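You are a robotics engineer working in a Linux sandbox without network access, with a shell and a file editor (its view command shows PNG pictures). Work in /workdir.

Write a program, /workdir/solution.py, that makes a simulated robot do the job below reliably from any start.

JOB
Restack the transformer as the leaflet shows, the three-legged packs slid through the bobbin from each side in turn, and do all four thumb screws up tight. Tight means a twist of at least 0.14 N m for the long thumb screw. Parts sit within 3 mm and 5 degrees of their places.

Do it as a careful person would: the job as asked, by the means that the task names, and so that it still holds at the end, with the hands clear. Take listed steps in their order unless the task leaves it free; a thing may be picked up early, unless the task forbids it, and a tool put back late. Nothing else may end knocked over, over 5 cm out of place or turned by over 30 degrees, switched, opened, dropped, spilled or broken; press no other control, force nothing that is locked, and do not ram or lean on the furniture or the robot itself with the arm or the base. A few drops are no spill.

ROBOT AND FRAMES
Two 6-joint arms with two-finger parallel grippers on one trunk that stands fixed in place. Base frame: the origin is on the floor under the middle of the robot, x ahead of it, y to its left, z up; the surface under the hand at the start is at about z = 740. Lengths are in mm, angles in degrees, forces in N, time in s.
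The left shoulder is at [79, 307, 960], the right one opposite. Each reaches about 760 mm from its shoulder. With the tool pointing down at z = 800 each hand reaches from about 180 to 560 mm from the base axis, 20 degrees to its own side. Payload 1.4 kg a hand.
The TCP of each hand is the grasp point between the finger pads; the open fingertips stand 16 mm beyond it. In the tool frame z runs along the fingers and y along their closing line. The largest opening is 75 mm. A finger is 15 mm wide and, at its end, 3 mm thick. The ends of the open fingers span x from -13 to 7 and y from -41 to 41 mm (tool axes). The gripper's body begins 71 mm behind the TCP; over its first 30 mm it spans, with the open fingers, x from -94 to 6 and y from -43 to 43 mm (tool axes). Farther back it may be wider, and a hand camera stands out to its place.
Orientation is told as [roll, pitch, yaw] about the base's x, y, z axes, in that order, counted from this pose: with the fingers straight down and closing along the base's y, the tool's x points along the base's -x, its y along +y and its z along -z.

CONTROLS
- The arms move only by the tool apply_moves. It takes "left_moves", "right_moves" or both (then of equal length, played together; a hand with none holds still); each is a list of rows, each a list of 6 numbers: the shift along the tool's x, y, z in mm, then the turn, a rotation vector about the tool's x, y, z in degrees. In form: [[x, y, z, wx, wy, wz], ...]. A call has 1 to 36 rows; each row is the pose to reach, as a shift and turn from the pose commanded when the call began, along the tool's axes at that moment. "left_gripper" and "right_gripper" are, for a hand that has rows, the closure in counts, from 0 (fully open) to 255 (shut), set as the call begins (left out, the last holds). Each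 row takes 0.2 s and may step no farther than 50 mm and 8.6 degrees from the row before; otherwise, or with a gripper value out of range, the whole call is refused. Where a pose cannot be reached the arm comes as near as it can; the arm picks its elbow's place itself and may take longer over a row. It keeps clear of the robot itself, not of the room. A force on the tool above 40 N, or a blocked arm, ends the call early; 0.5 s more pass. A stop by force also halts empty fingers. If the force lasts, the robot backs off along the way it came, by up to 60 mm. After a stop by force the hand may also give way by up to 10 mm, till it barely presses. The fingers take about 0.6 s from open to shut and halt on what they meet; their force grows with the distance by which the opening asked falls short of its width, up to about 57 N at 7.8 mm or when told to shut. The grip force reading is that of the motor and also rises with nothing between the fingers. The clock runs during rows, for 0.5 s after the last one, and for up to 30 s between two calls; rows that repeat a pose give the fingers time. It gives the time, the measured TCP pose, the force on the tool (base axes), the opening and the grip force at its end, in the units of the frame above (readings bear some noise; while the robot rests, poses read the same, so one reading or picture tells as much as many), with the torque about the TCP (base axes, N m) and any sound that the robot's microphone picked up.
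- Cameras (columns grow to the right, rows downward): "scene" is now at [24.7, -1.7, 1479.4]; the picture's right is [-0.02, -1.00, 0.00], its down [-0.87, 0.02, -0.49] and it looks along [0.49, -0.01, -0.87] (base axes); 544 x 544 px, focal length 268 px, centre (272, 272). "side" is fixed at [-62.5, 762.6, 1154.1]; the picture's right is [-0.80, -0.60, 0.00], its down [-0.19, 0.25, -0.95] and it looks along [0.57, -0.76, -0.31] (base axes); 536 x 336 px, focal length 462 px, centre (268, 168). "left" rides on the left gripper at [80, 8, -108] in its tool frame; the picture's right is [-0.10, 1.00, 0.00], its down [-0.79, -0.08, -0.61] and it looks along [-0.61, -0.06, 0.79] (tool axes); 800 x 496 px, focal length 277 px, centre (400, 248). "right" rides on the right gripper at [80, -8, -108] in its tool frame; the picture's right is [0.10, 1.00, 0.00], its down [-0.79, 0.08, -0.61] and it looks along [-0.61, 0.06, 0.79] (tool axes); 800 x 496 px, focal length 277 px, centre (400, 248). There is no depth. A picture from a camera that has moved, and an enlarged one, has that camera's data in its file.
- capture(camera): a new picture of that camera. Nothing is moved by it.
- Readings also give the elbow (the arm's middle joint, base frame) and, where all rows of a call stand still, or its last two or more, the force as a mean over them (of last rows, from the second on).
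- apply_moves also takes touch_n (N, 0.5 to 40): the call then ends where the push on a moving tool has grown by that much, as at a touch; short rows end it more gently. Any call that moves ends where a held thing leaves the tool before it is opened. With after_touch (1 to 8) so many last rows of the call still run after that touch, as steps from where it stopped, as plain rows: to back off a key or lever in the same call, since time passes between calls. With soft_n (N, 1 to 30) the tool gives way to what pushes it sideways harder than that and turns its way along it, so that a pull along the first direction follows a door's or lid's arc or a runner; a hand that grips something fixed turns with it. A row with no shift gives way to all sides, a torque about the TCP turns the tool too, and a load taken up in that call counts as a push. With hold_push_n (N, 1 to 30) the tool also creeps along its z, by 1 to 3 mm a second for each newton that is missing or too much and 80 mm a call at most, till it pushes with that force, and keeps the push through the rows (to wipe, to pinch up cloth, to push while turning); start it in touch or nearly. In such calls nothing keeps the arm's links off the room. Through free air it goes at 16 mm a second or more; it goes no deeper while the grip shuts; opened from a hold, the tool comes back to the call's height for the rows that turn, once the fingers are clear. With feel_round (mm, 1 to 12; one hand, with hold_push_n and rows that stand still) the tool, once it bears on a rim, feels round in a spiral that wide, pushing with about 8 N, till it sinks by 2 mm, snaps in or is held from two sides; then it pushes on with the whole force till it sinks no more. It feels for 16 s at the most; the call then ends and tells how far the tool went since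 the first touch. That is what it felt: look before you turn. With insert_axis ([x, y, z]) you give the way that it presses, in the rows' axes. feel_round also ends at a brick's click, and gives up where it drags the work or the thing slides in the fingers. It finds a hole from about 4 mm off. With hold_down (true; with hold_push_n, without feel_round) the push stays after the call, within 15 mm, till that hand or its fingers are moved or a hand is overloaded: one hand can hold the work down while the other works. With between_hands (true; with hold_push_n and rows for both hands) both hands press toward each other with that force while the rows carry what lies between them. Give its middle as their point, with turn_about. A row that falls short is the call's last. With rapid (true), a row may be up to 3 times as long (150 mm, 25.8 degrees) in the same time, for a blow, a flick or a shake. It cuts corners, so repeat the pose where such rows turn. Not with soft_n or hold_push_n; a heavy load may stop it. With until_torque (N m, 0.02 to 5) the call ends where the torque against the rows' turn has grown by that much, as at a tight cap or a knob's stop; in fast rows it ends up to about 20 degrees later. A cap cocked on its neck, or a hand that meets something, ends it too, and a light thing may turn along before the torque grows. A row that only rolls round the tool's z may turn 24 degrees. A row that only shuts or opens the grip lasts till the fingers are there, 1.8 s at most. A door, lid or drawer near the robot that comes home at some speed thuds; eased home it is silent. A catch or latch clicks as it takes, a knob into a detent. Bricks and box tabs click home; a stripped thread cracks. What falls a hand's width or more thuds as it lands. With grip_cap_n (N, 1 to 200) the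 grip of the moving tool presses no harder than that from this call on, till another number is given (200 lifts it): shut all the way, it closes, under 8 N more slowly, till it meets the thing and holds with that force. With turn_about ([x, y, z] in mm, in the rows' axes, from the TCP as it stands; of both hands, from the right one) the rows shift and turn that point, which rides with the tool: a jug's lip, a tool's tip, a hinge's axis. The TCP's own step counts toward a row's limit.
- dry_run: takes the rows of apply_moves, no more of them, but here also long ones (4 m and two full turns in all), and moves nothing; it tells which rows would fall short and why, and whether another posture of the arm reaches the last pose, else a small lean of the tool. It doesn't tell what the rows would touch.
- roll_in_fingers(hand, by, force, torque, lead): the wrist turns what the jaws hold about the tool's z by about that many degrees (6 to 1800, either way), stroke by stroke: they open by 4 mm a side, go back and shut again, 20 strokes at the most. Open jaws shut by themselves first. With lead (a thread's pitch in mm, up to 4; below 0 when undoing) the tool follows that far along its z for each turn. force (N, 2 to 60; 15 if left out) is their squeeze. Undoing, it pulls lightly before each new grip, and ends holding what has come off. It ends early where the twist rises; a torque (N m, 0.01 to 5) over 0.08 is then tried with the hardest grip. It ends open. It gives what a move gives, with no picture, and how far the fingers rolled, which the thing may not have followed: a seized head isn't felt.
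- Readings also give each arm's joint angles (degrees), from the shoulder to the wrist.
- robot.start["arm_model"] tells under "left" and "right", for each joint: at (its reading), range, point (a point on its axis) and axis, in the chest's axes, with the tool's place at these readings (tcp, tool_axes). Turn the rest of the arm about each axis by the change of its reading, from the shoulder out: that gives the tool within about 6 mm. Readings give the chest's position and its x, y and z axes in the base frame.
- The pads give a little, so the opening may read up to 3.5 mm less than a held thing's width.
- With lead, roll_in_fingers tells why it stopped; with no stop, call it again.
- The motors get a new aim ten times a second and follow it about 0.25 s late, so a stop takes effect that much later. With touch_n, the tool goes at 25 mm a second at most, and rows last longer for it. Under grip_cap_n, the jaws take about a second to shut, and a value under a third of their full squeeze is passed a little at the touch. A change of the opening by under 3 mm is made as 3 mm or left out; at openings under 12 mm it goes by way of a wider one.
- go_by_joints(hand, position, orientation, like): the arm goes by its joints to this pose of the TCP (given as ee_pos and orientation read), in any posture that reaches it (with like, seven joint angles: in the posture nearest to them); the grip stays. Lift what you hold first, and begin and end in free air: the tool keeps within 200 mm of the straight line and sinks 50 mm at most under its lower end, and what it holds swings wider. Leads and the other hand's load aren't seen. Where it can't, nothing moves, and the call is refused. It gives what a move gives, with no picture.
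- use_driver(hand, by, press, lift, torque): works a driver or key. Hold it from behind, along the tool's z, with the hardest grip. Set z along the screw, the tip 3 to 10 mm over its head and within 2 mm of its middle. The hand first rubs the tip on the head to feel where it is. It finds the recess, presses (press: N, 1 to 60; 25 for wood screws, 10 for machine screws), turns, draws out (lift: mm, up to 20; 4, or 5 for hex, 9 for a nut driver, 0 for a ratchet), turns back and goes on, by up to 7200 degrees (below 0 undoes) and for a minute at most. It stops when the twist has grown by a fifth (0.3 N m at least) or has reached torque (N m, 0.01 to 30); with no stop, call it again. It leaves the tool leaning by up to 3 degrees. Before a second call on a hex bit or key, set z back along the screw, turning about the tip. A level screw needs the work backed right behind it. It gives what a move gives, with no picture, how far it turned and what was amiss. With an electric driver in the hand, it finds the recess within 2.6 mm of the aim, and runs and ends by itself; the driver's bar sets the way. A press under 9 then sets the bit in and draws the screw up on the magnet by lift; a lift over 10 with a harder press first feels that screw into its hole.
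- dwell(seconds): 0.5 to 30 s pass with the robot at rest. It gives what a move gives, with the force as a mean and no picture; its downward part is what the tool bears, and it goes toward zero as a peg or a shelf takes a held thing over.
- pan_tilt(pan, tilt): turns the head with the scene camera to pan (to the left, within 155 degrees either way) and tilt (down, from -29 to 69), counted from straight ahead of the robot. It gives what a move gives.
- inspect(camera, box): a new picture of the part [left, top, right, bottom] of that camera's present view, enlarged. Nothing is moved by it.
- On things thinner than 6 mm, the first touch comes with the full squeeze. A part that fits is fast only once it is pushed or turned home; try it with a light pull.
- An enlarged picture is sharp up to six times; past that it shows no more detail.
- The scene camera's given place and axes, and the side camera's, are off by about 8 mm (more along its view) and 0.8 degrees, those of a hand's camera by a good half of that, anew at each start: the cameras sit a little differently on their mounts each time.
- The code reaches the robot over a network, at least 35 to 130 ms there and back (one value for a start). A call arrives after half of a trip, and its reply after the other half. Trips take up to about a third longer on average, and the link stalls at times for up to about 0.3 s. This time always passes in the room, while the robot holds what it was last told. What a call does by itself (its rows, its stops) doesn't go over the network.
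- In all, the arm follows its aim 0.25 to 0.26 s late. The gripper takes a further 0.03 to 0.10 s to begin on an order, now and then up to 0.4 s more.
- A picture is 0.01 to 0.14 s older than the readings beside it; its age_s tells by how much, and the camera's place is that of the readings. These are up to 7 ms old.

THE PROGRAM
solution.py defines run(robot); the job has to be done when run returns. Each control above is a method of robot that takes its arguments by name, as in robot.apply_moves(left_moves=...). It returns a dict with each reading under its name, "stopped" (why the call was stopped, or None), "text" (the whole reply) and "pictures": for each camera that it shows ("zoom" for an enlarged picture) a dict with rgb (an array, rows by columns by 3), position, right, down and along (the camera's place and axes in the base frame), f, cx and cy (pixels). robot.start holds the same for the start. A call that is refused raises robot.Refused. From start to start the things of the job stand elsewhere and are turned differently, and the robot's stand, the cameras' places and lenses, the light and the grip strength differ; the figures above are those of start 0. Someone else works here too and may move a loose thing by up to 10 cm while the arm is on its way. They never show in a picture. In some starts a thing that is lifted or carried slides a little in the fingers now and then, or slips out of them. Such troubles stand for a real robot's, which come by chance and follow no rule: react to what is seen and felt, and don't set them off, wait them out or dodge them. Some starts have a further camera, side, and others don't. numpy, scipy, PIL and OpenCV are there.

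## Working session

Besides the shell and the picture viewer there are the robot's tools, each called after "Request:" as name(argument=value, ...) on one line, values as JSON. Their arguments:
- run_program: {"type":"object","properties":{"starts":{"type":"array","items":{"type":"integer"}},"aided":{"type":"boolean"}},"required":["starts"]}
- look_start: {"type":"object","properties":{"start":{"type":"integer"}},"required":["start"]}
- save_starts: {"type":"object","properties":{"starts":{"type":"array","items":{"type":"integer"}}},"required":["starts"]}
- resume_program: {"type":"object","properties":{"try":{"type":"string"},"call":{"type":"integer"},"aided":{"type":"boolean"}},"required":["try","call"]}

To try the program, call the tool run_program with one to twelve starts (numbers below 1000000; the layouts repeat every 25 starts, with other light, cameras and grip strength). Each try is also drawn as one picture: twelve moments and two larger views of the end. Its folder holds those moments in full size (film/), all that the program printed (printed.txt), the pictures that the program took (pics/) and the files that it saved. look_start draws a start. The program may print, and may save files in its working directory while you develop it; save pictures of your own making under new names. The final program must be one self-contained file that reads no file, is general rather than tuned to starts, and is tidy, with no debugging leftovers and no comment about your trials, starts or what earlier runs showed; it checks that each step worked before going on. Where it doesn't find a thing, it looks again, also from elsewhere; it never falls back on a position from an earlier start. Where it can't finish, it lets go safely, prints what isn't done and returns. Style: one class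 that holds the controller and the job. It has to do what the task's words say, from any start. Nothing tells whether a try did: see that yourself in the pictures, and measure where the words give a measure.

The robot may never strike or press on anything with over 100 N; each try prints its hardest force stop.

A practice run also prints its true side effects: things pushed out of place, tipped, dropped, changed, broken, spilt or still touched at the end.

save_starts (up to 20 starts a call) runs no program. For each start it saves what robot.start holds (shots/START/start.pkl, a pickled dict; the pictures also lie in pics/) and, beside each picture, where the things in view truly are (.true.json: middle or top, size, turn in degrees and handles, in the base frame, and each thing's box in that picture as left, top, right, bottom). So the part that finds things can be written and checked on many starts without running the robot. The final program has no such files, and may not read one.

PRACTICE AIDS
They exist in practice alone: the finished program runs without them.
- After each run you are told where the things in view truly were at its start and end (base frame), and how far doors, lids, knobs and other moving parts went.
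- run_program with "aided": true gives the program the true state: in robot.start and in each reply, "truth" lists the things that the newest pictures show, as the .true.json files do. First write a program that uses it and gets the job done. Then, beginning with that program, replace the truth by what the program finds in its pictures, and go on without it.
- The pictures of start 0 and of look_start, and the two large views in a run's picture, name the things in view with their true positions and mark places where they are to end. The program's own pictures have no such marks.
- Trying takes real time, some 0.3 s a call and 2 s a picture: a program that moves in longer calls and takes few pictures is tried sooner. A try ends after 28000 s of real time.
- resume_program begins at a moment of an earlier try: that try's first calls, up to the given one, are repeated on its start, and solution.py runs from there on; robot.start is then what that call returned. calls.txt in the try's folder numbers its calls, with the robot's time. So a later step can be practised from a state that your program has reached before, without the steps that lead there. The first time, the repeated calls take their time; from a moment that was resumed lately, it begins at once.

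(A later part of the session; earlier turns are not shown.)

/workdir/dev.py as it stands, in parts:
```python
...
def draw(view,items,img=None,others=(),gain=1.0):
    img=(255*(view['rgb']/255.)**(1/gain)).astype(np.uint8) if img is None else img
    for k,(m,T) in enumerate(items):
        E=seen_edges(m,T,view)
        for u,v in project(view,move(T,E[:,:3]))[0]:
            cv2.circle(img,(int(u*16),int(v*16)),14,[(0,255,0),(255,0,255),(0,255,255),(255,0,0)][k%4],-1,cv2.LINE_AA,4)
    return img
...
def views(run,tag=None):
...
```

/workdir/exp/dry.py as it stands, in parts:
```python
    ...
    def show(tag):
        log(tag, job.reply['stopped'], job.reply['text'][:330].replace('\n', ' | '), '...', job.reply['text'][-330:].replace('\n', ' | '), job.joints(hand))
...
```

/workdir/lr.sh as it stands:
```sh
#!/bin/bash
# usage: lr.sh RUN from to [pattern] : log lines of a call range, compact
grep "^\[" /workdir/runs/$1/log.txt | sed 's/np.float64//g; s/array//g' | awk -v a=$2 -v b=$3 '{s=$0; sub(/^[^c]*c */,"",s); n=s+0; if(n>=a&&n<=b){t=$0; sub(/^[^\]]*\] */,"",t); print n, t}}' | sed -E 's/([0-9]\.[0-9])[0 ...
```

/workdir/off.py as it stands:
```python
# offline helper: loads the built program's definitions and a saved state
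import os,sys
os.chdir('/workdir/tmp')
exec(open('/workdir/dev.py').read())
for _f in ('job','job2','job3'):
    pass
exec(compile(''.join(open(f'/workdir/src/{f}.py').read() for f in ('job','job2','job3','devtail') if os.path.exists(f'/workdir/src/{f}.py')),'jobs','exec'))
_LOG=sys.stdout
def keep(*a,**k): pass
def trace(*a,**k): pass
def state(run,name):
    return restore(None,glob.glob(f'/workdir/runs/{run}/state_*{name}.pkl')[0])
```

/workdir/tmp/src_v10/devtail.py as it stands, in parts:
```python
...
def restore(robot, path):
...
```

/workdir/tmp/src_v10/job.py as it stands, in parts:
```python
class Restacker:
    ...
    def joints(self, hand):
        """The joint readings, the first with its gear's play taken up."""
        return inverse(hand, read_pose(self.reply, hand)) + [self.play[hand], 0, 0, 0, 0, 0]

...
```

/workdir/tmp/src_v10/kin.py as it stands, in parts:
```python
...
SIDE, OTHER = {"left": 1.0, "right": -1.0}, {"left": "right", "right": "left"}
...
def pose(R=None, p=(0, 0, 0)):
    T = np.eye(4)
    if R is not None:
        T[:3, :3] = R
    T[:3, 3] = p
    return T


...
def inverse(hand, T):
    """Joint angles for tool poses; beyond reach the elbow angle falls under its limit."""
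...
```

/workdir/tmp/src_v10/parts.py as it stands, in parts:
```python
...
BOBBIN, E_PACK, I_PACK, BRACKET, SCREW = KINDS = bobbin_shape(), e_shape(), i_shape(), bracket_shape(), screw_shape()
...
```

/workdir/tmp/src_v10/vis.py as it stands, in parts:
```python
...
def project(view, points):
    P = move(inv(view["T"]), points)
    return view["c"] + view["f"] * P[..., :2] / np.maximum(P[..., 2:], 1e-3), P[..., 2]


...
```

```bash
cd /workdir && grep -n "SLACK_LIMIT\|^LAG\|BACKLASH =" src/*.py | head; ls runs/045_start112 | head -30; sed -n '374,380p' runs/045_start112/calls.txt | cut -c1-400; ./lr.sh 045_start112 40 140 'STEP|ASIDE|TROUBLE|placed| at |CHECK' | head -50
```

```text
src/job.py:174:        self.slack[hand] = np.clip(self.slack[hand] + change, -SLACK_LIMIT, SLACK_LIMIT)
src/kin.py:150:SLACK_LIMIT = np.array([0.5, 0.8, 1.4, 1.4, 1.2, 1.2])
calls.txt
film
film.png
log.txt
pics
printed.txt
solution.py
state_0043_p1.pkl
state_0092_p2.pkl
state_0124_p3.pkl
state_0157_p4.pkl
state_0283_p5.pkl
state_0697_p6.pkl
views.pkl
374 607.1 s inspect
375 608.9 s apply_moves
376 610.5 s apply_moves
377 612.1 s apply_moves
378 613.7 s apply_moves
379 613.8 s inspect
380 615.6 s apply_moves
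43 CHECKPOINT p1
43 STEP bobbin left 1.2 [-127.5 102.5 5.9 -0.6 -2.3 85.1 ] [-40. 13. 132. 27. 97. 55.] [-37. 43. 82. 45. 83. -37.]
49 at pick [0.3 0.4 0.5 0.2 -0.3 0.0]
56 at [-0.3 1.2 0.8 0.0 -0.0 0.6] [0.4 1.4 0.8] []
61 at [-0.2 -0.4 1.6 -0.1 -0.0 -0.0] [0.2 0.4 1.7] []
66 at [1.0 0.6 -0.4 0.1 -0.3 -0.1] [1.1 0.6 0.5] []
71 at [-0.4 0.4 -1.0 0.1 -0.0 -0.1 ] [0.5 0.5 1.0] []
74 at [0.6 -0.4 2.7 -0.1 -0.1 0. ] [0.7 0.5 2.7] []
76 at [0.1 0.3 -0.4 -0.1 -0.0 -0.0] [0.1 0.4 0.4] []
79 at [0.6 -0.5 4.5 -0.0 -0.1 0.0] [0.6 0.6 4.5] []
84 at [-0.8 0.5 -0.5 0.2 -0.1 0.0] [0.8 0.6 0.7 ] []
86 at [0.3 0.1 0.0 -0.2 0.0 0.1] [0.4 0.3 0.1] []
89 at [0.3 -0.5 1.6 -0.2 -0.1 -0.0] [0.4 0.6 1.7] []
92 placed bobbin 0.6 259 [0.4 -0.4 0.1]
92 CHECKPOINT p2
92 STEP straight pack left 0.8 [10.5 255.4 -11.1 0. 0. 0.4] [-8. 34. 109. 36. 92. 81.] [-39. 48. 79. 51. 92. 51.]
98 at pick [-1.0 0.0 -0.2 -0. 0.1 0.0]
105 at [1.0 0.6 0.2 -0.0 -0.1 -0.0] [1.0 0.6 0.3 ] []
107 at [0.4 -0.8 0.0 -0.0 -0.3 -0.0] [0.4 0.8 0.1] []
107 at [0.4 -0.8 0.0 -0.0 -0.3 -0.0] [0.4 0.8 0.1] []
111 placed straight pack 0.5 136 [-1.4 -0.6 0.0]
112 at pick [-0.1 0.2 -0.4 0.0 -0.0 0.0]
120 at [-0.6 -0.6 0.3 -0.4 0.0 -0.2] [0.6 0.8 0.3 ] []
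124 placed straight pack 0.5 136 [0.0 0.4 -0.2 ]
124 CHECKPOINT p3
124 STEP three-legged pack right 1.2 [9.9 -165.7 -11.1 -0. -0. -179.8] [22. 36. 105. 32. 71. -67.] [41. 48. 79. 40. 75. -48.]
132 at pick [0.0 0.0 -0.2 -0.0 -0.0 0.2]
139 at [-1.5 -1.5 -0.4 -0.3 0.3 0.0] [1.5 1.5 0.7] []
```

View /workdir/runs/045_start112/film.png

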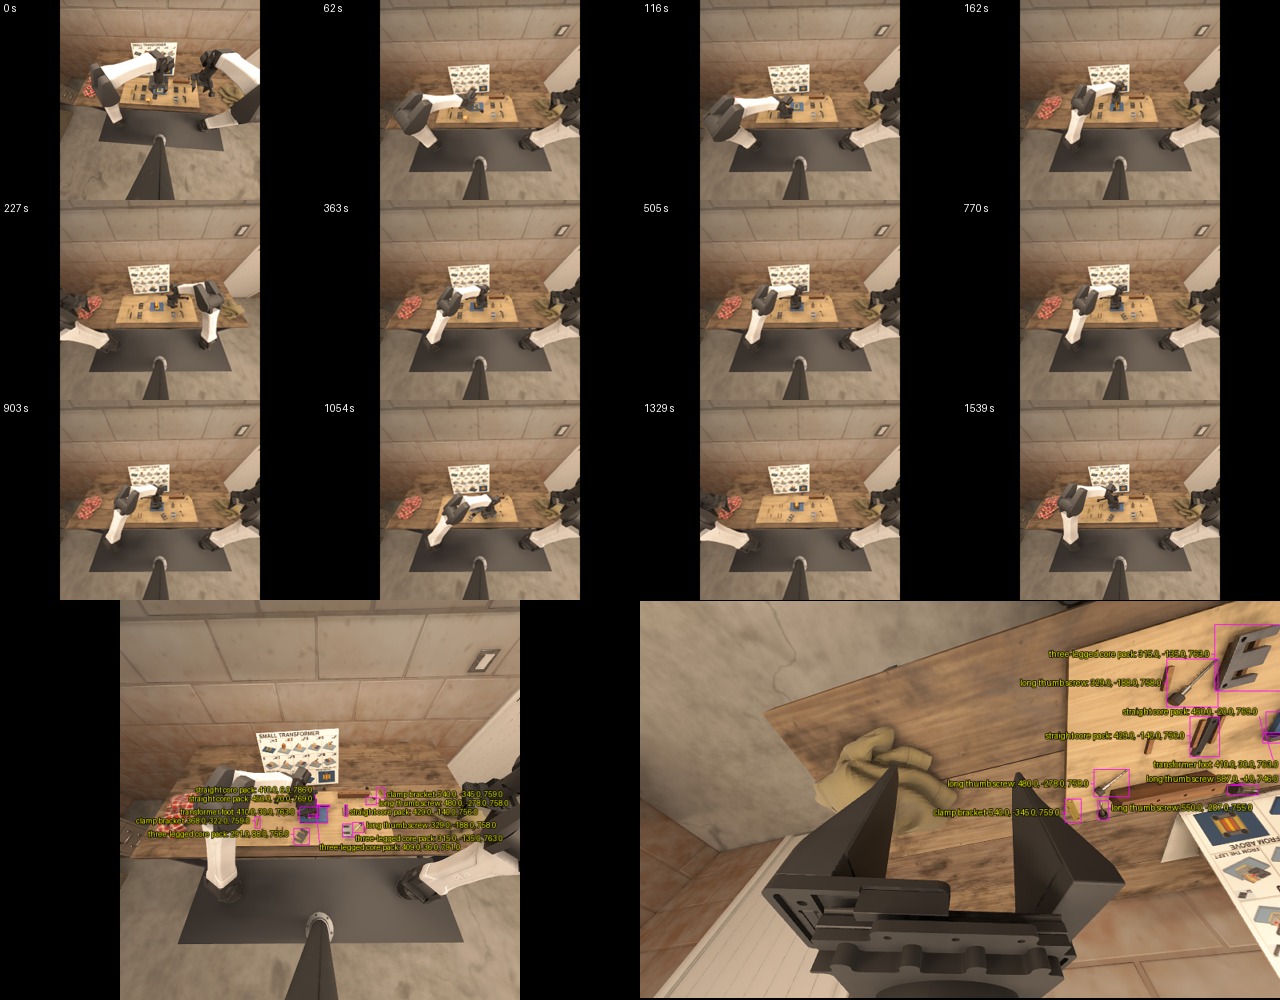

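```bash
cd /workdir && export OMP_NUM_THREADS=1 OPENBLAS_NUM_THREADS=1; cat > t89.py <<'EOF'
exec(open('/workdir/off.py').read())
for s in sys.argv[1:]:
    for f in sorted(glob.glob(f'/workdir/runs/045_start{s}/state_*.pkl'))[:9]:
        job=restore(None,f)
        print(s,f[-12:-4],*[(h[0],(inverse(h,job.command[h])-job.joints(h)).round(1),job.in_step[h]) for h in SIDE])
EOF
python3 t89.py 112 110 115; grep STOP runs/045_start112/log.txt | cut -c1-400; grep -c REFUSED runs/045_*/log.txt
```

```text
112 _0043_p1 ('l', array([-0.3, -0.1, -0.1,  0.2,  0.3, -0.4]), True) ('r', array([ 0. ,  0.1, -0.4,  0.3,  0.5, -1. ]), True)
112 _0092_p2 ('l', array([ 0. ,  0. , -0.9,  1.3,  0.2,  0. ]), True) ('r', array([ 0.1,  0.3, -0.2,  0. ,  0.4, -0.6]), True)
112 _0124_p3 ('l', array([-0.1, -0.2, -0.7,  0.9, -0.2, -0.2]), True) ('r', array([ 0.1,  0.3, -0.2, -0. ,  0.4, -0.5]), True)
112 _0157_p4 ('l', array([-0.1,  0.3, -0.9,  0.9, -0.2, -0.7]), True) ('r', array([ 0.2, -0.7,  0.4,  0.2, -0. ,  0.3]), True)
112 _0283_p5 ('l', array([-0.2,  0.1, -0.3,  0.7, -0.3, -1. ]), True) ('r', array([ 0.2, -0. , -0.6,  0.7,  0.3,  0.3]), True)
112 _0697_p6 ('l', array([ 0.3,  0.7, -2.9,  2.5,  0.7,  0. ]), True) ('r', array([ 0.1,  0.3, -0. , -0.1, -0.1,  0.1]), True)
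110 _0045_p1 ('l', array([-0. ,  0.1, -0.2,  0.1, -0.3,  0.7]), True) ('r', array([ 0.1, -0.8,  0.8, -0. ,  0.6, -0.4]), True)
110 _0070_p2 ('l', array([-0.1,  0.2, -0.2,  0. , -0.2,  0.6]), True) ('r', array([-0.2, -0.3, -0.2,  1. , -0.2, -0.2]), True)
110 _0090_p3 ('l', array([ 0.2, -0.5,  0.4,  0.6,  0. ,  0.1]), True) ('r', array([-0.2, -0.2,  0. ,  0.4,  0.4,  0.2]), True)
110 _0129_p4 ('l', array([-0.2, -0. ,  0. ,  0.1, -0.3, -0.6]), True) ('r', array([-0. , -0.5,  0.3,  0.4,  0.1,  0.1]), True)
110 _0156_p5 ('l', array([-0.2, -0.1,  0.1, -0. , -0.3, -0.6]), True) ('r', array([-0. , -0.4, -0. ,  0.6,  0.1,  0.1]), True)
110 _0189_p6 ('l', array([ 0.1, -0.2, -0.6,  1. ,  0.2,  0.1]), True) ('r', array([ 0.1,  0.5, -0.8,  0.7,  0.3,  0.5]), True)
110 _0276_p7 ('l', array([-0.1, -0.2, -0.3,  0.5, -0.4, -0.5]), True) ('r', array([-0.2, -0.1, -0.5,  1. ,  0.1, -0.2]), True)
110 _0304_p8 ('l', array([-0.1, -0.1, -0.3,  0.5, -0.3, -0.5]), True) ('r', array([ 0.1, -0.6, -0.4,  0.8,  0.2,  0.4]), True)
110 _0326_p9 ('l', array([-0.1, -0.1, -0.3,  0.5, -0.3, -0.5]), True) ('r', array([-0.1, -0.2, -0.4,  0.8, -0. ,  0.1]), True)
115 _0043_p1 ('l', array([-0.1,  0. , -0.8,  1. , -0.3,  0.6]), True) ('r', array([ 0.1, -0.3,  0.1,  0.3, -0.5,  1.2]), True)
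115 _0115_p2 ('l', array([ 0.2, -0.4,  0.1,  0.5,  0.2,  0.3]), True) ('r', array([ 0.1,  0.1, -0.1,  0.2, -0.3,  0.7]), True)
115 _0134_p3 ('l', array([ 0.2, -0.3, -0.1,  0.6,  0. ,  0.2]), True) ('r', array([ 0.1,  0.1, -0.1,  0.2, -0.3,  0.6]), True)
115 _0162_p4 ('l', array([ 0.1,  0.1, -0.2,  0.3, -0.1, -0. ]), True) ('r', array([-0.1, -0.5,  0.1,  0.5, -0.1,  0.2]), True)
115 _0191_p5 ('l', array([ 0. ,  0.1, -0.1,  0.2, -0.1,  0.1]), True) ('r', array([-0.1, -0.3, -0.3,  0.7,  0.1,  0.1]), True)
115 _0240_p6 ('l', array([-0. , -0.5,  0. ,  0.6, -0. , -0.1]), True) ('r', array([ 0.1,  0. ,  0.1,  0.1, -0.1,  0.7]), True)
115 _0267_p7 ('l', array([-0. , -0.3, -0.3,  0.7, -0. , -0.2]), True) ('r', array([ 0.1,  0. ,  0.1,  0.1, -0.1,  0.7]), True)
115 _0317_p8 ('l', array([-0.1, -0.1,  0.4,  0.1,  0.2, -0.5]), True) ('r', array([-0.4,  1.1, -2.6,  1.9, -0.4, -0.3]), True)
115 _0388_p9 ('l', array([-0.2, -0.1,  0.4, -0. ,  0.1, -0.4]), True) ('r', array([-0.5,  1. , -2.6,  1.9, -0.3, -0.3]), True)
[ 565 c 167 t 277 cpu  60] STOP stopped in row 8 (right hand): the held thing left the tool; the commanded pose is now the measured one clock: 277.9 | left_ee_pos: [245.1, 522.8, 998.1] | left_orientation: [0.5, -0.4, 20.5] | left_wrist_force: [0.5, 0.5, -0.2] | left_torque: [0.04, -0.01, 0.0] | left_opening: 74.1 | left_grip_force: 0.1 | left_joint angles: [-46.3, 12.0, 0.0, 87.1, 80.3, 90.3, -25
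runs/045_start101/log.txt:0
runs/045_start105/log.txt:0
runs/045_start106/log.txt:0
runs/045_start108/log.txt:0
runs/045_start110/log.txt:0
runs/045_start112/log.txt:0
runs/045_start113/log.txt:0
runs/045_start115/log.txt:0
runs/045_start118/log.txt:0
runs/045_start119/log.txt:0
runs/045_start121/log.txt:0
runs/045_start123/log.txt:0
```

```bash
cd /workdir && ./lr.sh 045_start105 395 580 | grep -v 'refit\|board\| foot \|scene\| work ' | head -150
```

```text
395 squeezed 66.0 20.8 []
398 placed bracket 0.3 128 [-0.2 0.2 -0.7]
398 CHECKPOINT p15
398 SQUARE left [-24. 39. 88. 50. 86. -23.] [-1.7 0. 51.4 0. 172. 0. ]
406 placed bracket 0.4 125 [-0.8 -0.4 0.2]
406 placed bracket 0.4 134 [0.1 0.3 -0.1]
408 squeezed 61.7 9.0 []
411 placed bracket 0.4 124 [-0.8 -0.7 -0.1 ]
411 placed bracket 0.4 134 [0.0 0.5 -0.3]
411 options 0 [5.9]
411 STEP thumb screw left 5.9 [96.3 127.2 -13. -100.8 30.4 113.7] [-2. 39. 106. 9. 106. 28.] [-4. 41. 100. 39. 138. -95.]
414 anew 0.7 [0.7 -2.1 -0.0 1.9 3.8 9.8]
418 at pick [0.5 -0.8 0.0 -0.0 0.0 -0.1 ]
419 gripped 16.2 53.4
421 grip 0.5 93 [-0.2 -0.1 -0.2 -0.1 -1.1 -0.2]
422 post right [-13. -202. 194.] [52. 13. 112. 7. 82. -66.]
425 screw 0.4 169 [23.8 -19.5 61.6] [0. -0.3] centre [23.6 -19.5 94.6] []
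425 grip [1.0 3.8 -2.5 0.1 0.3 0.3]
425 placed bracket 0.6 174 [-0.3 0.5 0.7]
425 at [-3.1 1.8 23.1 0.0 -0.3 -0.2 ] [2.9 1.8 23.1] []
425 at [-3.1 1.8 23.1 0.0 -0.3 -0.2 ] [2.9 1.8 23.1] []
428 screw 0.4 162 [25.4 -23.3 45.8] [-1.6 -0.9] centre [24.9 -22.3 78.8 ] []
428 grip [0.2 1.0 0.7 0.5 1.4 1.2]
428 placed bracket 0.6 172 [-0.5 0.6 1.0]
428 at [-2.0 -0.3 7.2 -1.6 -0.9 -0.2] [1.3 2.0 7.3] []
428 at [-2.0 -0.3 7.2 -1.6 -0.9 -0.2] [1.3 2.0 7.3] []
431 screw 0.5 163 [27.3 -21.6 39.6] [-0.0 -0.2] centre [27.2 -21.5 72.6] []
431 grip [0.2 -0.3 -0.1 0.0 -0.2 0.1]
431 placed bracket 0.6 170 [-0.5 0.5 1. ]
431 at [0.5 -0.2 1.1 -0.0 -0.2 0.0] [0.8 0.3 1.1] []
431 at [0.5 -0.2 1.1 -0.0 -0.2 0.0] [0.8 0.3 1.1] []
435 screw 0.5 162 [27.1 -21.4 37.7] [-0.2 -0.0] centre [27.0 -21.3 70.7] []
435 grip [-0.3 -0.0 0.1 0. 0.2 0.0]
435 placed bracket 0.6 170 [-0.4 0.5 0.9]
435 at [0.4 0.1 -0.7 -0.2 -0.0 -0.0] [0.5 0.1 0.7] []
436 at [0.4 -0.7 -0.0 -0.0 -0.2 0.0] [0.7 0.7 0.0] []
437 lower 0 0 16.2 12.3 [27.0 -22.1 28.3] [27.0 -22.1 ]
438 lower 0 0 12.3 8.9 [28.1 -22.3 24.9] [27.5 -22.4]
439 lower 0 0 8.9 6.7 [28.3 -22.1 22.6] [28.1 -22.0]
440 lower 0 0 6.7 2.3 [28.1 -22.5 18.3 ] [27.9 -22.2]
444 screw 0.2 97 [26.5 -20.1 8.8] [0.8 -1.0] centre [26.0 -20.5 41.8] []
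447 screw 0.2 92 [23.6 -18.8 8.6] [1.7 1.9] centre [24.7 -19.8 41.6] []
447 TROUBLE a screw doesn't stand in its hole [] 
454 options 0 [5.6]
454 STEP thumb screw right 5.6 [17.0 -24.8 77.5 -0.1 -2.9 -102.4] [39. 51. 63. 43. 44. -68.] [45. 33. 102. -11. 75. -13.]
457 anew 0.0 [-75.5 196.3 -90. 75.4 56.1 77.4]
459 found thumb screw 0.5 [-207.3 241.5 -25. -8.6 82.7 9.7 ] 0 -1 1
459 options 0 [4.0]
459 STEP thumb screw left 4.0 [-207.3 241.5 -25. -8.6 82.7 9.7 ] [20. 28. 133. 37. 86. 9.] [-18. 22. 145. -49. 115. 11.]
463 anew 0.0 [-10.6 -2.4 0.6 0.0 -0.1 79.3]
465 options 0 []
465 options 1 [7.7, 10.1]
465 ASIDE thumb screw right 6.7 [163.0 -309.9 -25. -34.4 97.1 28.1] [14. 57. 67. 34. 84. -25.] [51. 28. 124. -9. 68. -34.]
473 at pick [-0.1 0.5 -0.5 0.4 0.4 0.1]
474 gripped 16.2 52.8
476 grip 0.5 119 [-0.0 0.0 -0.0 -0.0 -1.1 -0.0]
478 grip 0.6 119 [-0.0 0.0 0.0 0.0 0.0 0.0]
482 options 0 [2.4]
482 STEP thumb screw right 2.4 [-111.4 -90.7 -11.1 -55.9 73.7 84.2] [63. 63. 58. 65. 97. -27.] [41. 36. 113. -39. 59. -14.]
488 at pick [-0.4 -0.7 -0.2 0.0 0.0 -0.1 ]
489 gripped 16.5 53.4
491 grip 0.6 120 [-0.2 -0.1 -0.6 0.2 1.3 -0.9]
492 post left [-13. 170. 194.] [-9. 18. 98. 54. 124. 67.]
495 screw 0.5 191 [20.3 -31.3 62.7] [-6.8 3.3] centre [22.2 -27.4 95.4] []
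495 grip [0.6 1.6 -2.1 -0. 7.1 0.8]
495 placed bracket 0.3 334 [-0.7 -0.7 -0.6]
495 at [-2.7 -1.4 23.7 -6.8 3.3 -0.1] [6.2 8.5 24.2] []
495 at [-2.7 -1.4 23.7 -6.8 3.3 -0.1] [6.2 8.5 24.2] []
501 screw 0.4 167 [24.9 -35.7 48.7] [-10.4 3.2] centre [26.7 -29.8 81.1] []
501 grip [0.2 -3.4 -1.8 -0.0 11.2 0.6 ]
501 placed bracket 0.4 334 [-0.6 -0.7 -0.7]
501 at [1.6 -2.1 9.2 -10.3 3.2 0.4] [1.6 12.9 10.2] []
501 at [1.6 -2.1 9.2 -10.3 3.2 0.4] [1.6 12.9 10.2] []
501 TROUBLE a pose is out of the right arm's reach [] 
506 grip 0.4 117 [0.3 1.4 0.8 0.0 6.5 0.0]
508 grip 0.5 117 [-0.0 0.0 0.2 -0.0 0.7 -0.0]
520 found thumb screw 0.5 [72.7 -11.1 -13. -13.6 100.8 11.1] 0 3.9 1
520 options 0 [6.8]
520 options 1 [6.8, 3.9, 8.2]
520 ASIDE thumb screw right 2.9 [-107.2 -89.8 -13. -44.2 74.4 49.9] [58. 49. 81. 42. 91. -5.] [26. 30. 114. 27. 90. -36.]
526 at pick [-0.8 1.2 -0.2 0.1 -0.0 -0.0]
527 gripped 16.2 53.0
529 grip 0.6 124 [0.9 -0.0 -1.4 0.0 -2.1 -0.1]
531 grip 0.6 123 [-0.0 0.0 0.0 -0. -0.1 0.0]
535 options 0 [1.2]
535 STEP thumb screw right 1.2 [-35.2 -315.4 -11.0 -42.7 73.6 48.8] [30. 43. 96. 47. 99. -30.] [40. 35. 113. -37. 59. -15.]
541 at pick [-0.0 -0.8 -0.3 -0.1 -0.2 0.0]
542 gripped 16.5 52.7
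544 grip 0.6 118 [1.3 -0.0 -2.4 0.0 1.3 -0.1]
545 post left [-13. 170. 194.] [-10. -3. 131. 29. 123. 103.]
548 screw 0.5 199 [20.7 -30.1 64.0] [-7.6 3.4 ] centre [22.6 -25.7 96.6] []
548 grip [-1.2 1.7 -0.6 -0.0 8.2 0.5]
548 placed bracket 0.4 334 [-0.6 -0.7 -0.7]
548 at [-2.3 0.6 24.8 -7.6 3.4 -0.1] [5.8 7.3 25.5] []
548 at [-2.3 0.6 24.8 -7.6 3.4 -0.1] [5.8 7.3 25.5] []
554 screw 0.4 169 [29.7 -33.4 49.3] [-7.9 1.0] centre [30.3 -28.8 82.0] []
554 grip [0.5 -3.7 -2.0 0.1 8.3 -0.9]
554 placed bracket 0.4 334 [-0.6 -0.6 -0.5]
554 at [4.2 -2.3 10.2 -7.9 1.0 -0.1] [3.4 10.7 10.8] []
554 at [4.2 -2.3 10.2 -7.9 1.0 -0.1] [3.4 10.7 10.8] []
558 screw 0.4 151 [26.0 -36.6 47.4 ] [-11.5 4.8] centre [28.8 -30.0 79.6] []
558 grip [0.8 -3.0 -1.3 0.0 12.1 1.4]
558 placed bracket 0.4 334 [-0.6 -0.7 -0.6 ]
558 at [4.4 -1.8 7.4 -11.5 4.8 -0.6] [0.9 13.8 8.9 ] []
558 at [4.4 -1.8 7.4 -11.5 4.8 -0.6] [0.9 13.8 8.9 ] []
558 TROUBLE a pose is out of the right arm's reach [] 
563 grip 0.3 127 [-0.7 1.3 0.0 0.0 1.7 0.2]
563 TROUBLE there is no place to lay a thumb screw down [] 
566 grip 0.3 128 [0.2 1.3 0.0 0.0 -1.2 0.4]
566 TROUBLE there is no place to lay a thumb screw down [] 
568 grip 0.3 129 [-0.1 1.3 0.5 0.0 3.6 0.2]
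568 TROUBLE there is no place to lay a thumb screw down [] 
570 grip 0.2 126 [-0.4 1.2 -0.3 0.0 1.6 0.3]
570 TROUBLE there is no place to lay a thumb screw down [] 
572 grip 0.2 126 [-0.9 -0.3 -1.5 0.0 -2.7 0.5]
572 TROUBLE there is no place to lay a thumb screw down [] 
574 grip 0.2 126 [-0.6 1.3 -0.8 0.0 0.3 0.1]
574 TROUBLE there is no place to lay a thumb screw down [] 
576 grip 0.3 124 [-0.4 1.2 -0.8 0.0 0.8 0.3]
579 END 15
```

```bash
cd /workdir && W=150 ./lr.sh 045_start123 560 810 'STEP|ASIDE|TROUBLE|options|found|gripped|CHECK|anew|at pick|refit thumb' | head -130
```

```text
562 options 0 [3.0]
562 STEP thumb screw right 3.0 [66.3 -211.1 -13. 74.9 56.5 -84.6 ] [5. 63. 59. 54. 78. 110.] [29. 39. 111. -37. 75. -6.]
566 refit thumb screw 0.9 136 [0.0 0.3 0.2 2.3 -0.6 0. ]
566 found thumb screw 0.5 [137.4 -171.7 -13. -101.9 28.9 114.9] 0 -1 1
566 found thumb screw 0.4 [183.3 -142.4 -25. -69.1 68. 70.5] 0 -1 0
568 refit thumb screw 0.9 137 [0.0 0.3 0.4 1.5 -0.4 0.2]
570 at pick [-1.0 0.6 -0.0 0.1 0.4 0.0]
571 gripped 16.5 56.7
605 CHECKPOINT p16
605 options 0 []
605 options 1 [13.5]
605 options 2 [13.5]
605 options 3 [13.5, 7.8, 7.5, 15.5]
605 ASIDE thumb screw right 6.5 [143.9 -45.1 -13. 45.5 74.1 -51.1] [27. 70. 54. 6. 92. -3.] [48. 48. 84. 33. 74. -71.]
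609 refit thumb screw 0.6 126 [-14.2 -8.9 -0.4 -0.4 -0.1 0.7 ]
609 refit thumb screw 0.7 125 [2.8 -6.2 -0.8 -3.1 1.5 1.9]
611 refit thumb screw 0.6 130 [-0.2 0.7 -0.0 -0.3 -0.2 -0.6]
612 at pick [0.7 0.9 -0.5 0.0 -0.4 0.3]
613 gripped 10.9 57.1
621 options 0 [1.0]
621 STEP thumb screw left 1.0 [-125.0 29.0 -10.7 -47.8 62.1 -12.6] [-29. 52. 79. 56. 93. -59.] [-21. 38. 117. -42. 112. 7.]
625 refit thumb screw 0.8 141 [-1.8 1.4 -0.0 -0.5 1.2 1.2]
627 refit thumb screw 0.8 141 [0.0 -0.0 -0.1 0.5 -0.9 0.0]
631 at pick [-0.2 0.0 0.9 0.1 0.1 -0.0]
632 gripped 16.2 56.5
660 CHECKPOINT p17
660 options 0 []
660 options 1 []
660 options 2 []
660 options 3 [8.1, 15.5]
660 ASIDE thumb screw left 7.1 [162.7 133.7 -25. -50.9 82.3 48.4] [-10. 70. 52. 18. 101. 10.] [-39. 30. 121. 0. 88. 24.]
664 refit thumb screw 0.6 127 [-0.8 1.1 -0.1 -0.8 0.3 6.3]
664 anew 0.6 [-18.0 15.3 13.6 23.6 0.6 56.8]
668 refit thumb screw 0.5 54 [3.5 -4.5 0.0 -1.0 -1.2 2.4]
672 at pick [-0.0 0.1 -0.2 -0.1 -0.0 0.1]
673 gripped 0.0 42.7
676 refit thumb screw 0.5 123 [-0.4 -7.7 0.4 0.6 0.9 -8.4]
676 found thumb screw 0.6 [150.1 151.9 -12.9 -69.5 43.5 97.9] 1 -1 1
676 options 0 [13.3]
676 options 1 [13.3, 9.2]
676 ASIDE thumb screw left 6.2 [150.1 151.9 -12.9 -69.5 43.5 97.9] [-5. 72. 46. 35. 121. 60.] [-42. 40. 123. -31. 104. 9.]
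679 refit thumb screw 0.6 56 [1.7 -1.6 0.1 1.8 0.6 -1.9]
679 anew 0.7 [12.1 -24.0 -12.9 -26.6 0.2 -48.7]
680 options 0 []
680 options 1 []
680 options 2 []
680 options 3 [17.1, 11.9]
680 ASIDE thumb screw left 6.9 [161.6 129.1 -25. -56.0 79.9 53.3] [-11. 74. 44. 24. 96. 5.] [-38. 32. 119. 3. 87. 25.]
683 refit thumb screw 0.5 126 [0.6 0.2 -0.1 -1.3 0.5 -2.9 ]
683 anew 0.6 [-1. 0.2 0.9 -4.3 1.6 -6.7]
685 refit thumb screw 0.6 139 [5.8 0.5 0.0 -1.6 0.6 -1.7]
689 at pick [-0.4 0.0 -1.9 0.0 0.2 0.2]
690 gripped 0.0 43.4
693 found thumb screw 0.6 [162.1 129.6 -25. -61.5 77.2 58.5] 1 -1 1
693 found thumb screw 0.5 [149.1 150.1 -12.3 -65.6 67.2 70.0] 1 -1 0
693 found thumb screw 0.5 [205.7 -237.3 -25. 79.7 111.3 -35.4] 0 -1 0
693 options 0 []
693 options 1 []
693 options 2 []
693 options 3 [17.1, 11.2]
693 ASIDE thumb screw left 8.2 [162.1 129.6 -25. -61.5 77.2 58.5] [-12. 68. 55. 18. 91. -1.] [-48. 46. 88. 33. 96. 72.]
696 refit thumb screw 0.6 127 [9.7 -2.4 0.9 -2.3 0.3 2.7]
699 refit thumb screw 0.5 126 [0.1 0.2 0.5 0.0 -0.0 -2.5]
700 at pick [-0.9 -0.8 -0.1 -0.0 0.0 -0.2 ]
701 gripped 0.0 44.0
704 found thumb screw 0.6 [154.2 130.4 -12.2 -83.5 30.5 116.2] 0 -1 1
704 options 0 [10.4]
704 options 1 [10.4, 5.3]
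704 ASIDE thumb screw left 4.3 [154.2 130.4 -12.2 -83.5 30.5 116.2] [-8. 72. 46. 29. 110. 25.] [-41. 39. 124. -30. 104. 10.]
707 refit thumb screw 0.3 56 [-10.4 7.9 -0.4 -0.4 0.3 -0.5]
707 anew 0.6 [19.2 -11.2 -11.1 -9.2 -4.4 -35.8]
708 options 0 [15.8]
708 options 1 [15.8, 13.4]
708 options 2 [15.8, 13.4]
708 options 3 [15.8, 13.4, 17.1, 11.5]
708 ASIDE thumb screw left 8.5 [175.7 117.1 -25. -71.0 63.1 76.2] [-16. 76. 42. 19. 71. -15.] [-35. 30. 124. -4. 94. 25.]
711 refit thumb screw 0.4 125 [-2.8 1.0 -0.0 -0.3 0.0 0.7]
711 anew 0.5 [-5.9 -0.6 2.6 1.1 8.0 152.9 ]
714 refit thumb screw 0.6 127 [-7.5 1.6 0.7 0.1 -0.1 -0.9 ]
718 at pick [1.1 -0.3 1.5 0. -0.1 0.0]
719 gripped 0.0 43.6
722 found thumb screw 0.5 [180.3 124.9 -25. 70.1 65.9 -72.9] 3 -1 1
722 found thumb screw 0.5 [152.6 125.7 -9.7 77.7 36.5 -111.3] 0 -1 1
722 options 0 [5.9]
722 STEP thumb screw left 5.9 [152.6 125.7 -9.7 77.7 36.5 -111.3] [-14. 74. 39. 46. 98. 105.] [-21. 31. 129. -43. 113. 8.]
725 refit thumb screw 0.3 120 [0.4 18.8 -0.0 0. 0.1 -6.2]
725 anew 0.4 [1.5 9.8 -14.8 -8.2 -18.0 -139.6]
727 found thumb screw 0.5 [157.1 141.8 -25. -58.9 77.3 57.0] 0 -1 1
727 options 0 []
727 options 1 []
727 options 2 []
727 options 3 [17.1, 7.5]
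727 ASIDE thumb screw left 6.5 [157.1 141.8 -25. -58.9 77.3 57.0] [-12. 69. 52. 20. 92. 2.] [-40. 31. 117. 5. 87. 23.]
730 refit thumb screw 0.5 126 [18.4 -4.4 0.2 -3.1 0.6 5.9]
730 anew 0.5 [-7.0 -10.3 15.0 20.9 4.0 50.0]
733 refit thumb screw 0.6 127 [-2.8 4.5 1.3 1.2 -0.1 1.7]
735 at pick [-0.3 0.0 -0.3 -0.0 -0.0 -0.3]
736 gripped 0.0 43.4
739 found thumb screw 0.6 [182.3 127.4 -25. -70.6 67.6 71.3] 2 -1 1
739 options 0 [19.1]
739 options 1 [19.1, 16.7]
739 options 2 [19.1, 16.7]
739 options 3 [19.1, 16.7, 17.1, 14.8]
739 ASIDE thumb screw left 9.8 [182.3 127.4 -25. -70.6 67.6 71.3] [-15. 72. 50. 14. 76. -12.] [-50. 46. 89. 26. 90. 41.]
742 refit thumb screw 0.5 126 [-0.1 4.8 -0.1 -1.8 0. -4.2]
742 anew 0.5 [-4.5 7.5 2.2 5.4 0.8 10.3]
744 refit thumb screw 0.6 127 [-10.9 -0.8 0.2 0.4 0.0 1.4 ]
746 at pick [-0.6 0.7 -0.6 0.2 0.2 -0.0]
747 gripped 0.0 44.0
750 found thumb screw 0.7 [181.7 130.2 -25. -71.4 67.8 71.4] 4 -1 1
750 found thumb screw 0.6 [151.5 136.9 -10.8 -79.8 26.1 123.3] 2 -1 1
750 found thumb screw 0.5 [184.6 152.8 -25. -68.3 69.9 68.3 ] 1 -1 0
750 options 0 [14.8]
750 options 1 [14.8, 10.1]
750 ASIDE thumb screw left 5.1 [151.5 136.9 -10.8 -79.8 26.1 123.3] [-12. 70. 48. 31. 96. 32.] [-41. 39. 121. -25. 104. 10.]
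753 refit thumb screw 0.4 78 [-10.5 4.9 -0.0 -0.0 -0.0 2.6]
753 anew 0.5 [7.1 -8.8 -15.0 -15.0 -5.9 -61.1]
754 options 0 []
754 options 1 []
754 options 2 []
754 options 3 [17.1, 13.7]
754 ASIDE thumb screw left 6.7 [157.7 128.7 -25. -57.1 68.3 64.4] [-14. 67. 59. 12. 84. -1.] [-50. 49. 81. 34. 90. 39.]
757 refit thumb screw 0.4 127 [8.7 -2.7 0.6 0.9 -0.0 0.9]
757 anew 0.5 [13.8 -5.7 1.5 -0.5 0.2 21.9]
759 refit thumb screw 0.5 127 [-8.4 2.4 -0.5 -1.6 -0.2 0.6]
761 at pick [1.1 -0.6 0.3 -0.3 -0.3 0.1]
762 gripped 0.0 43.6
765 found thumb screw 0.6 [177.8 134.3 -25. -71.3 64.3 75.0] 4 -1 1
765 found thumb screw 0.5 [148.5 135.8 -11.8 -83.9 28.6 117.8] 2 -1 1
765 options 0 []
```

```bash
cd /workdir && export OMP_NUM_THREADS=1 OPENBLAS_NUM_THREADS=1; cat t83.py; cat > t90.py <<'EOF'
exec(open('/workdir/off.py').read())
def log(*a): pass
run='045_start105'; ims=[]
for v in views(run):
    if v['call'] in (444,447) and v['tag']=='left':
        im=draw(v,[(SCREW,pose(None,(27.5,-22,58.8)))],gain=1.2)
        c=project(v,np.array([15,-10,35.]))[0].astype(int); h=int(70*v['f']/project(v,np.array([15,-10,35.]))[1]); sl=np.s_[max(c[1]-h,0):c[1]+h,max(c[0]-h,0):c[0]+h]
        ims+=[cv2.resize(im[sl],(500,500),interpolation=cv2.INTER_AREA)]
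show(ims,2)
EOF
python3 t90.py; cp tmp/a.png tmp/b.png; python3 t83.py 045_start123:664,668,679,683,685,696,699,711
```

```text
exec(open('/workdir/off.py').read())
ims=[]
for a in sys.argv[1:]:
    run,calls=a.split(':'); calls=[int(c) for c in calls.split(',')]; done=set()
    for v in views(run if '_' in run else '044_start'+run):
        if v['call'] in calls and v['call'] not in done:
            done.add(v['call'])
            items=[(KINDS[t['kind']],t['T']) for t in v['things'] if not t['placed'] and t['kind']>2]
            im=draw(v,items,gain=1.4); im=cv2.resize(im,(700,int(700*im.shape[0]/im.shape[1])),interpolation=cv2.INTER_AREA); cv2.putText(im,run+':'+str(v['call']),(5,25),0,0.8,(255,255,0),2); ims.append(im)
show(ims,2)
```

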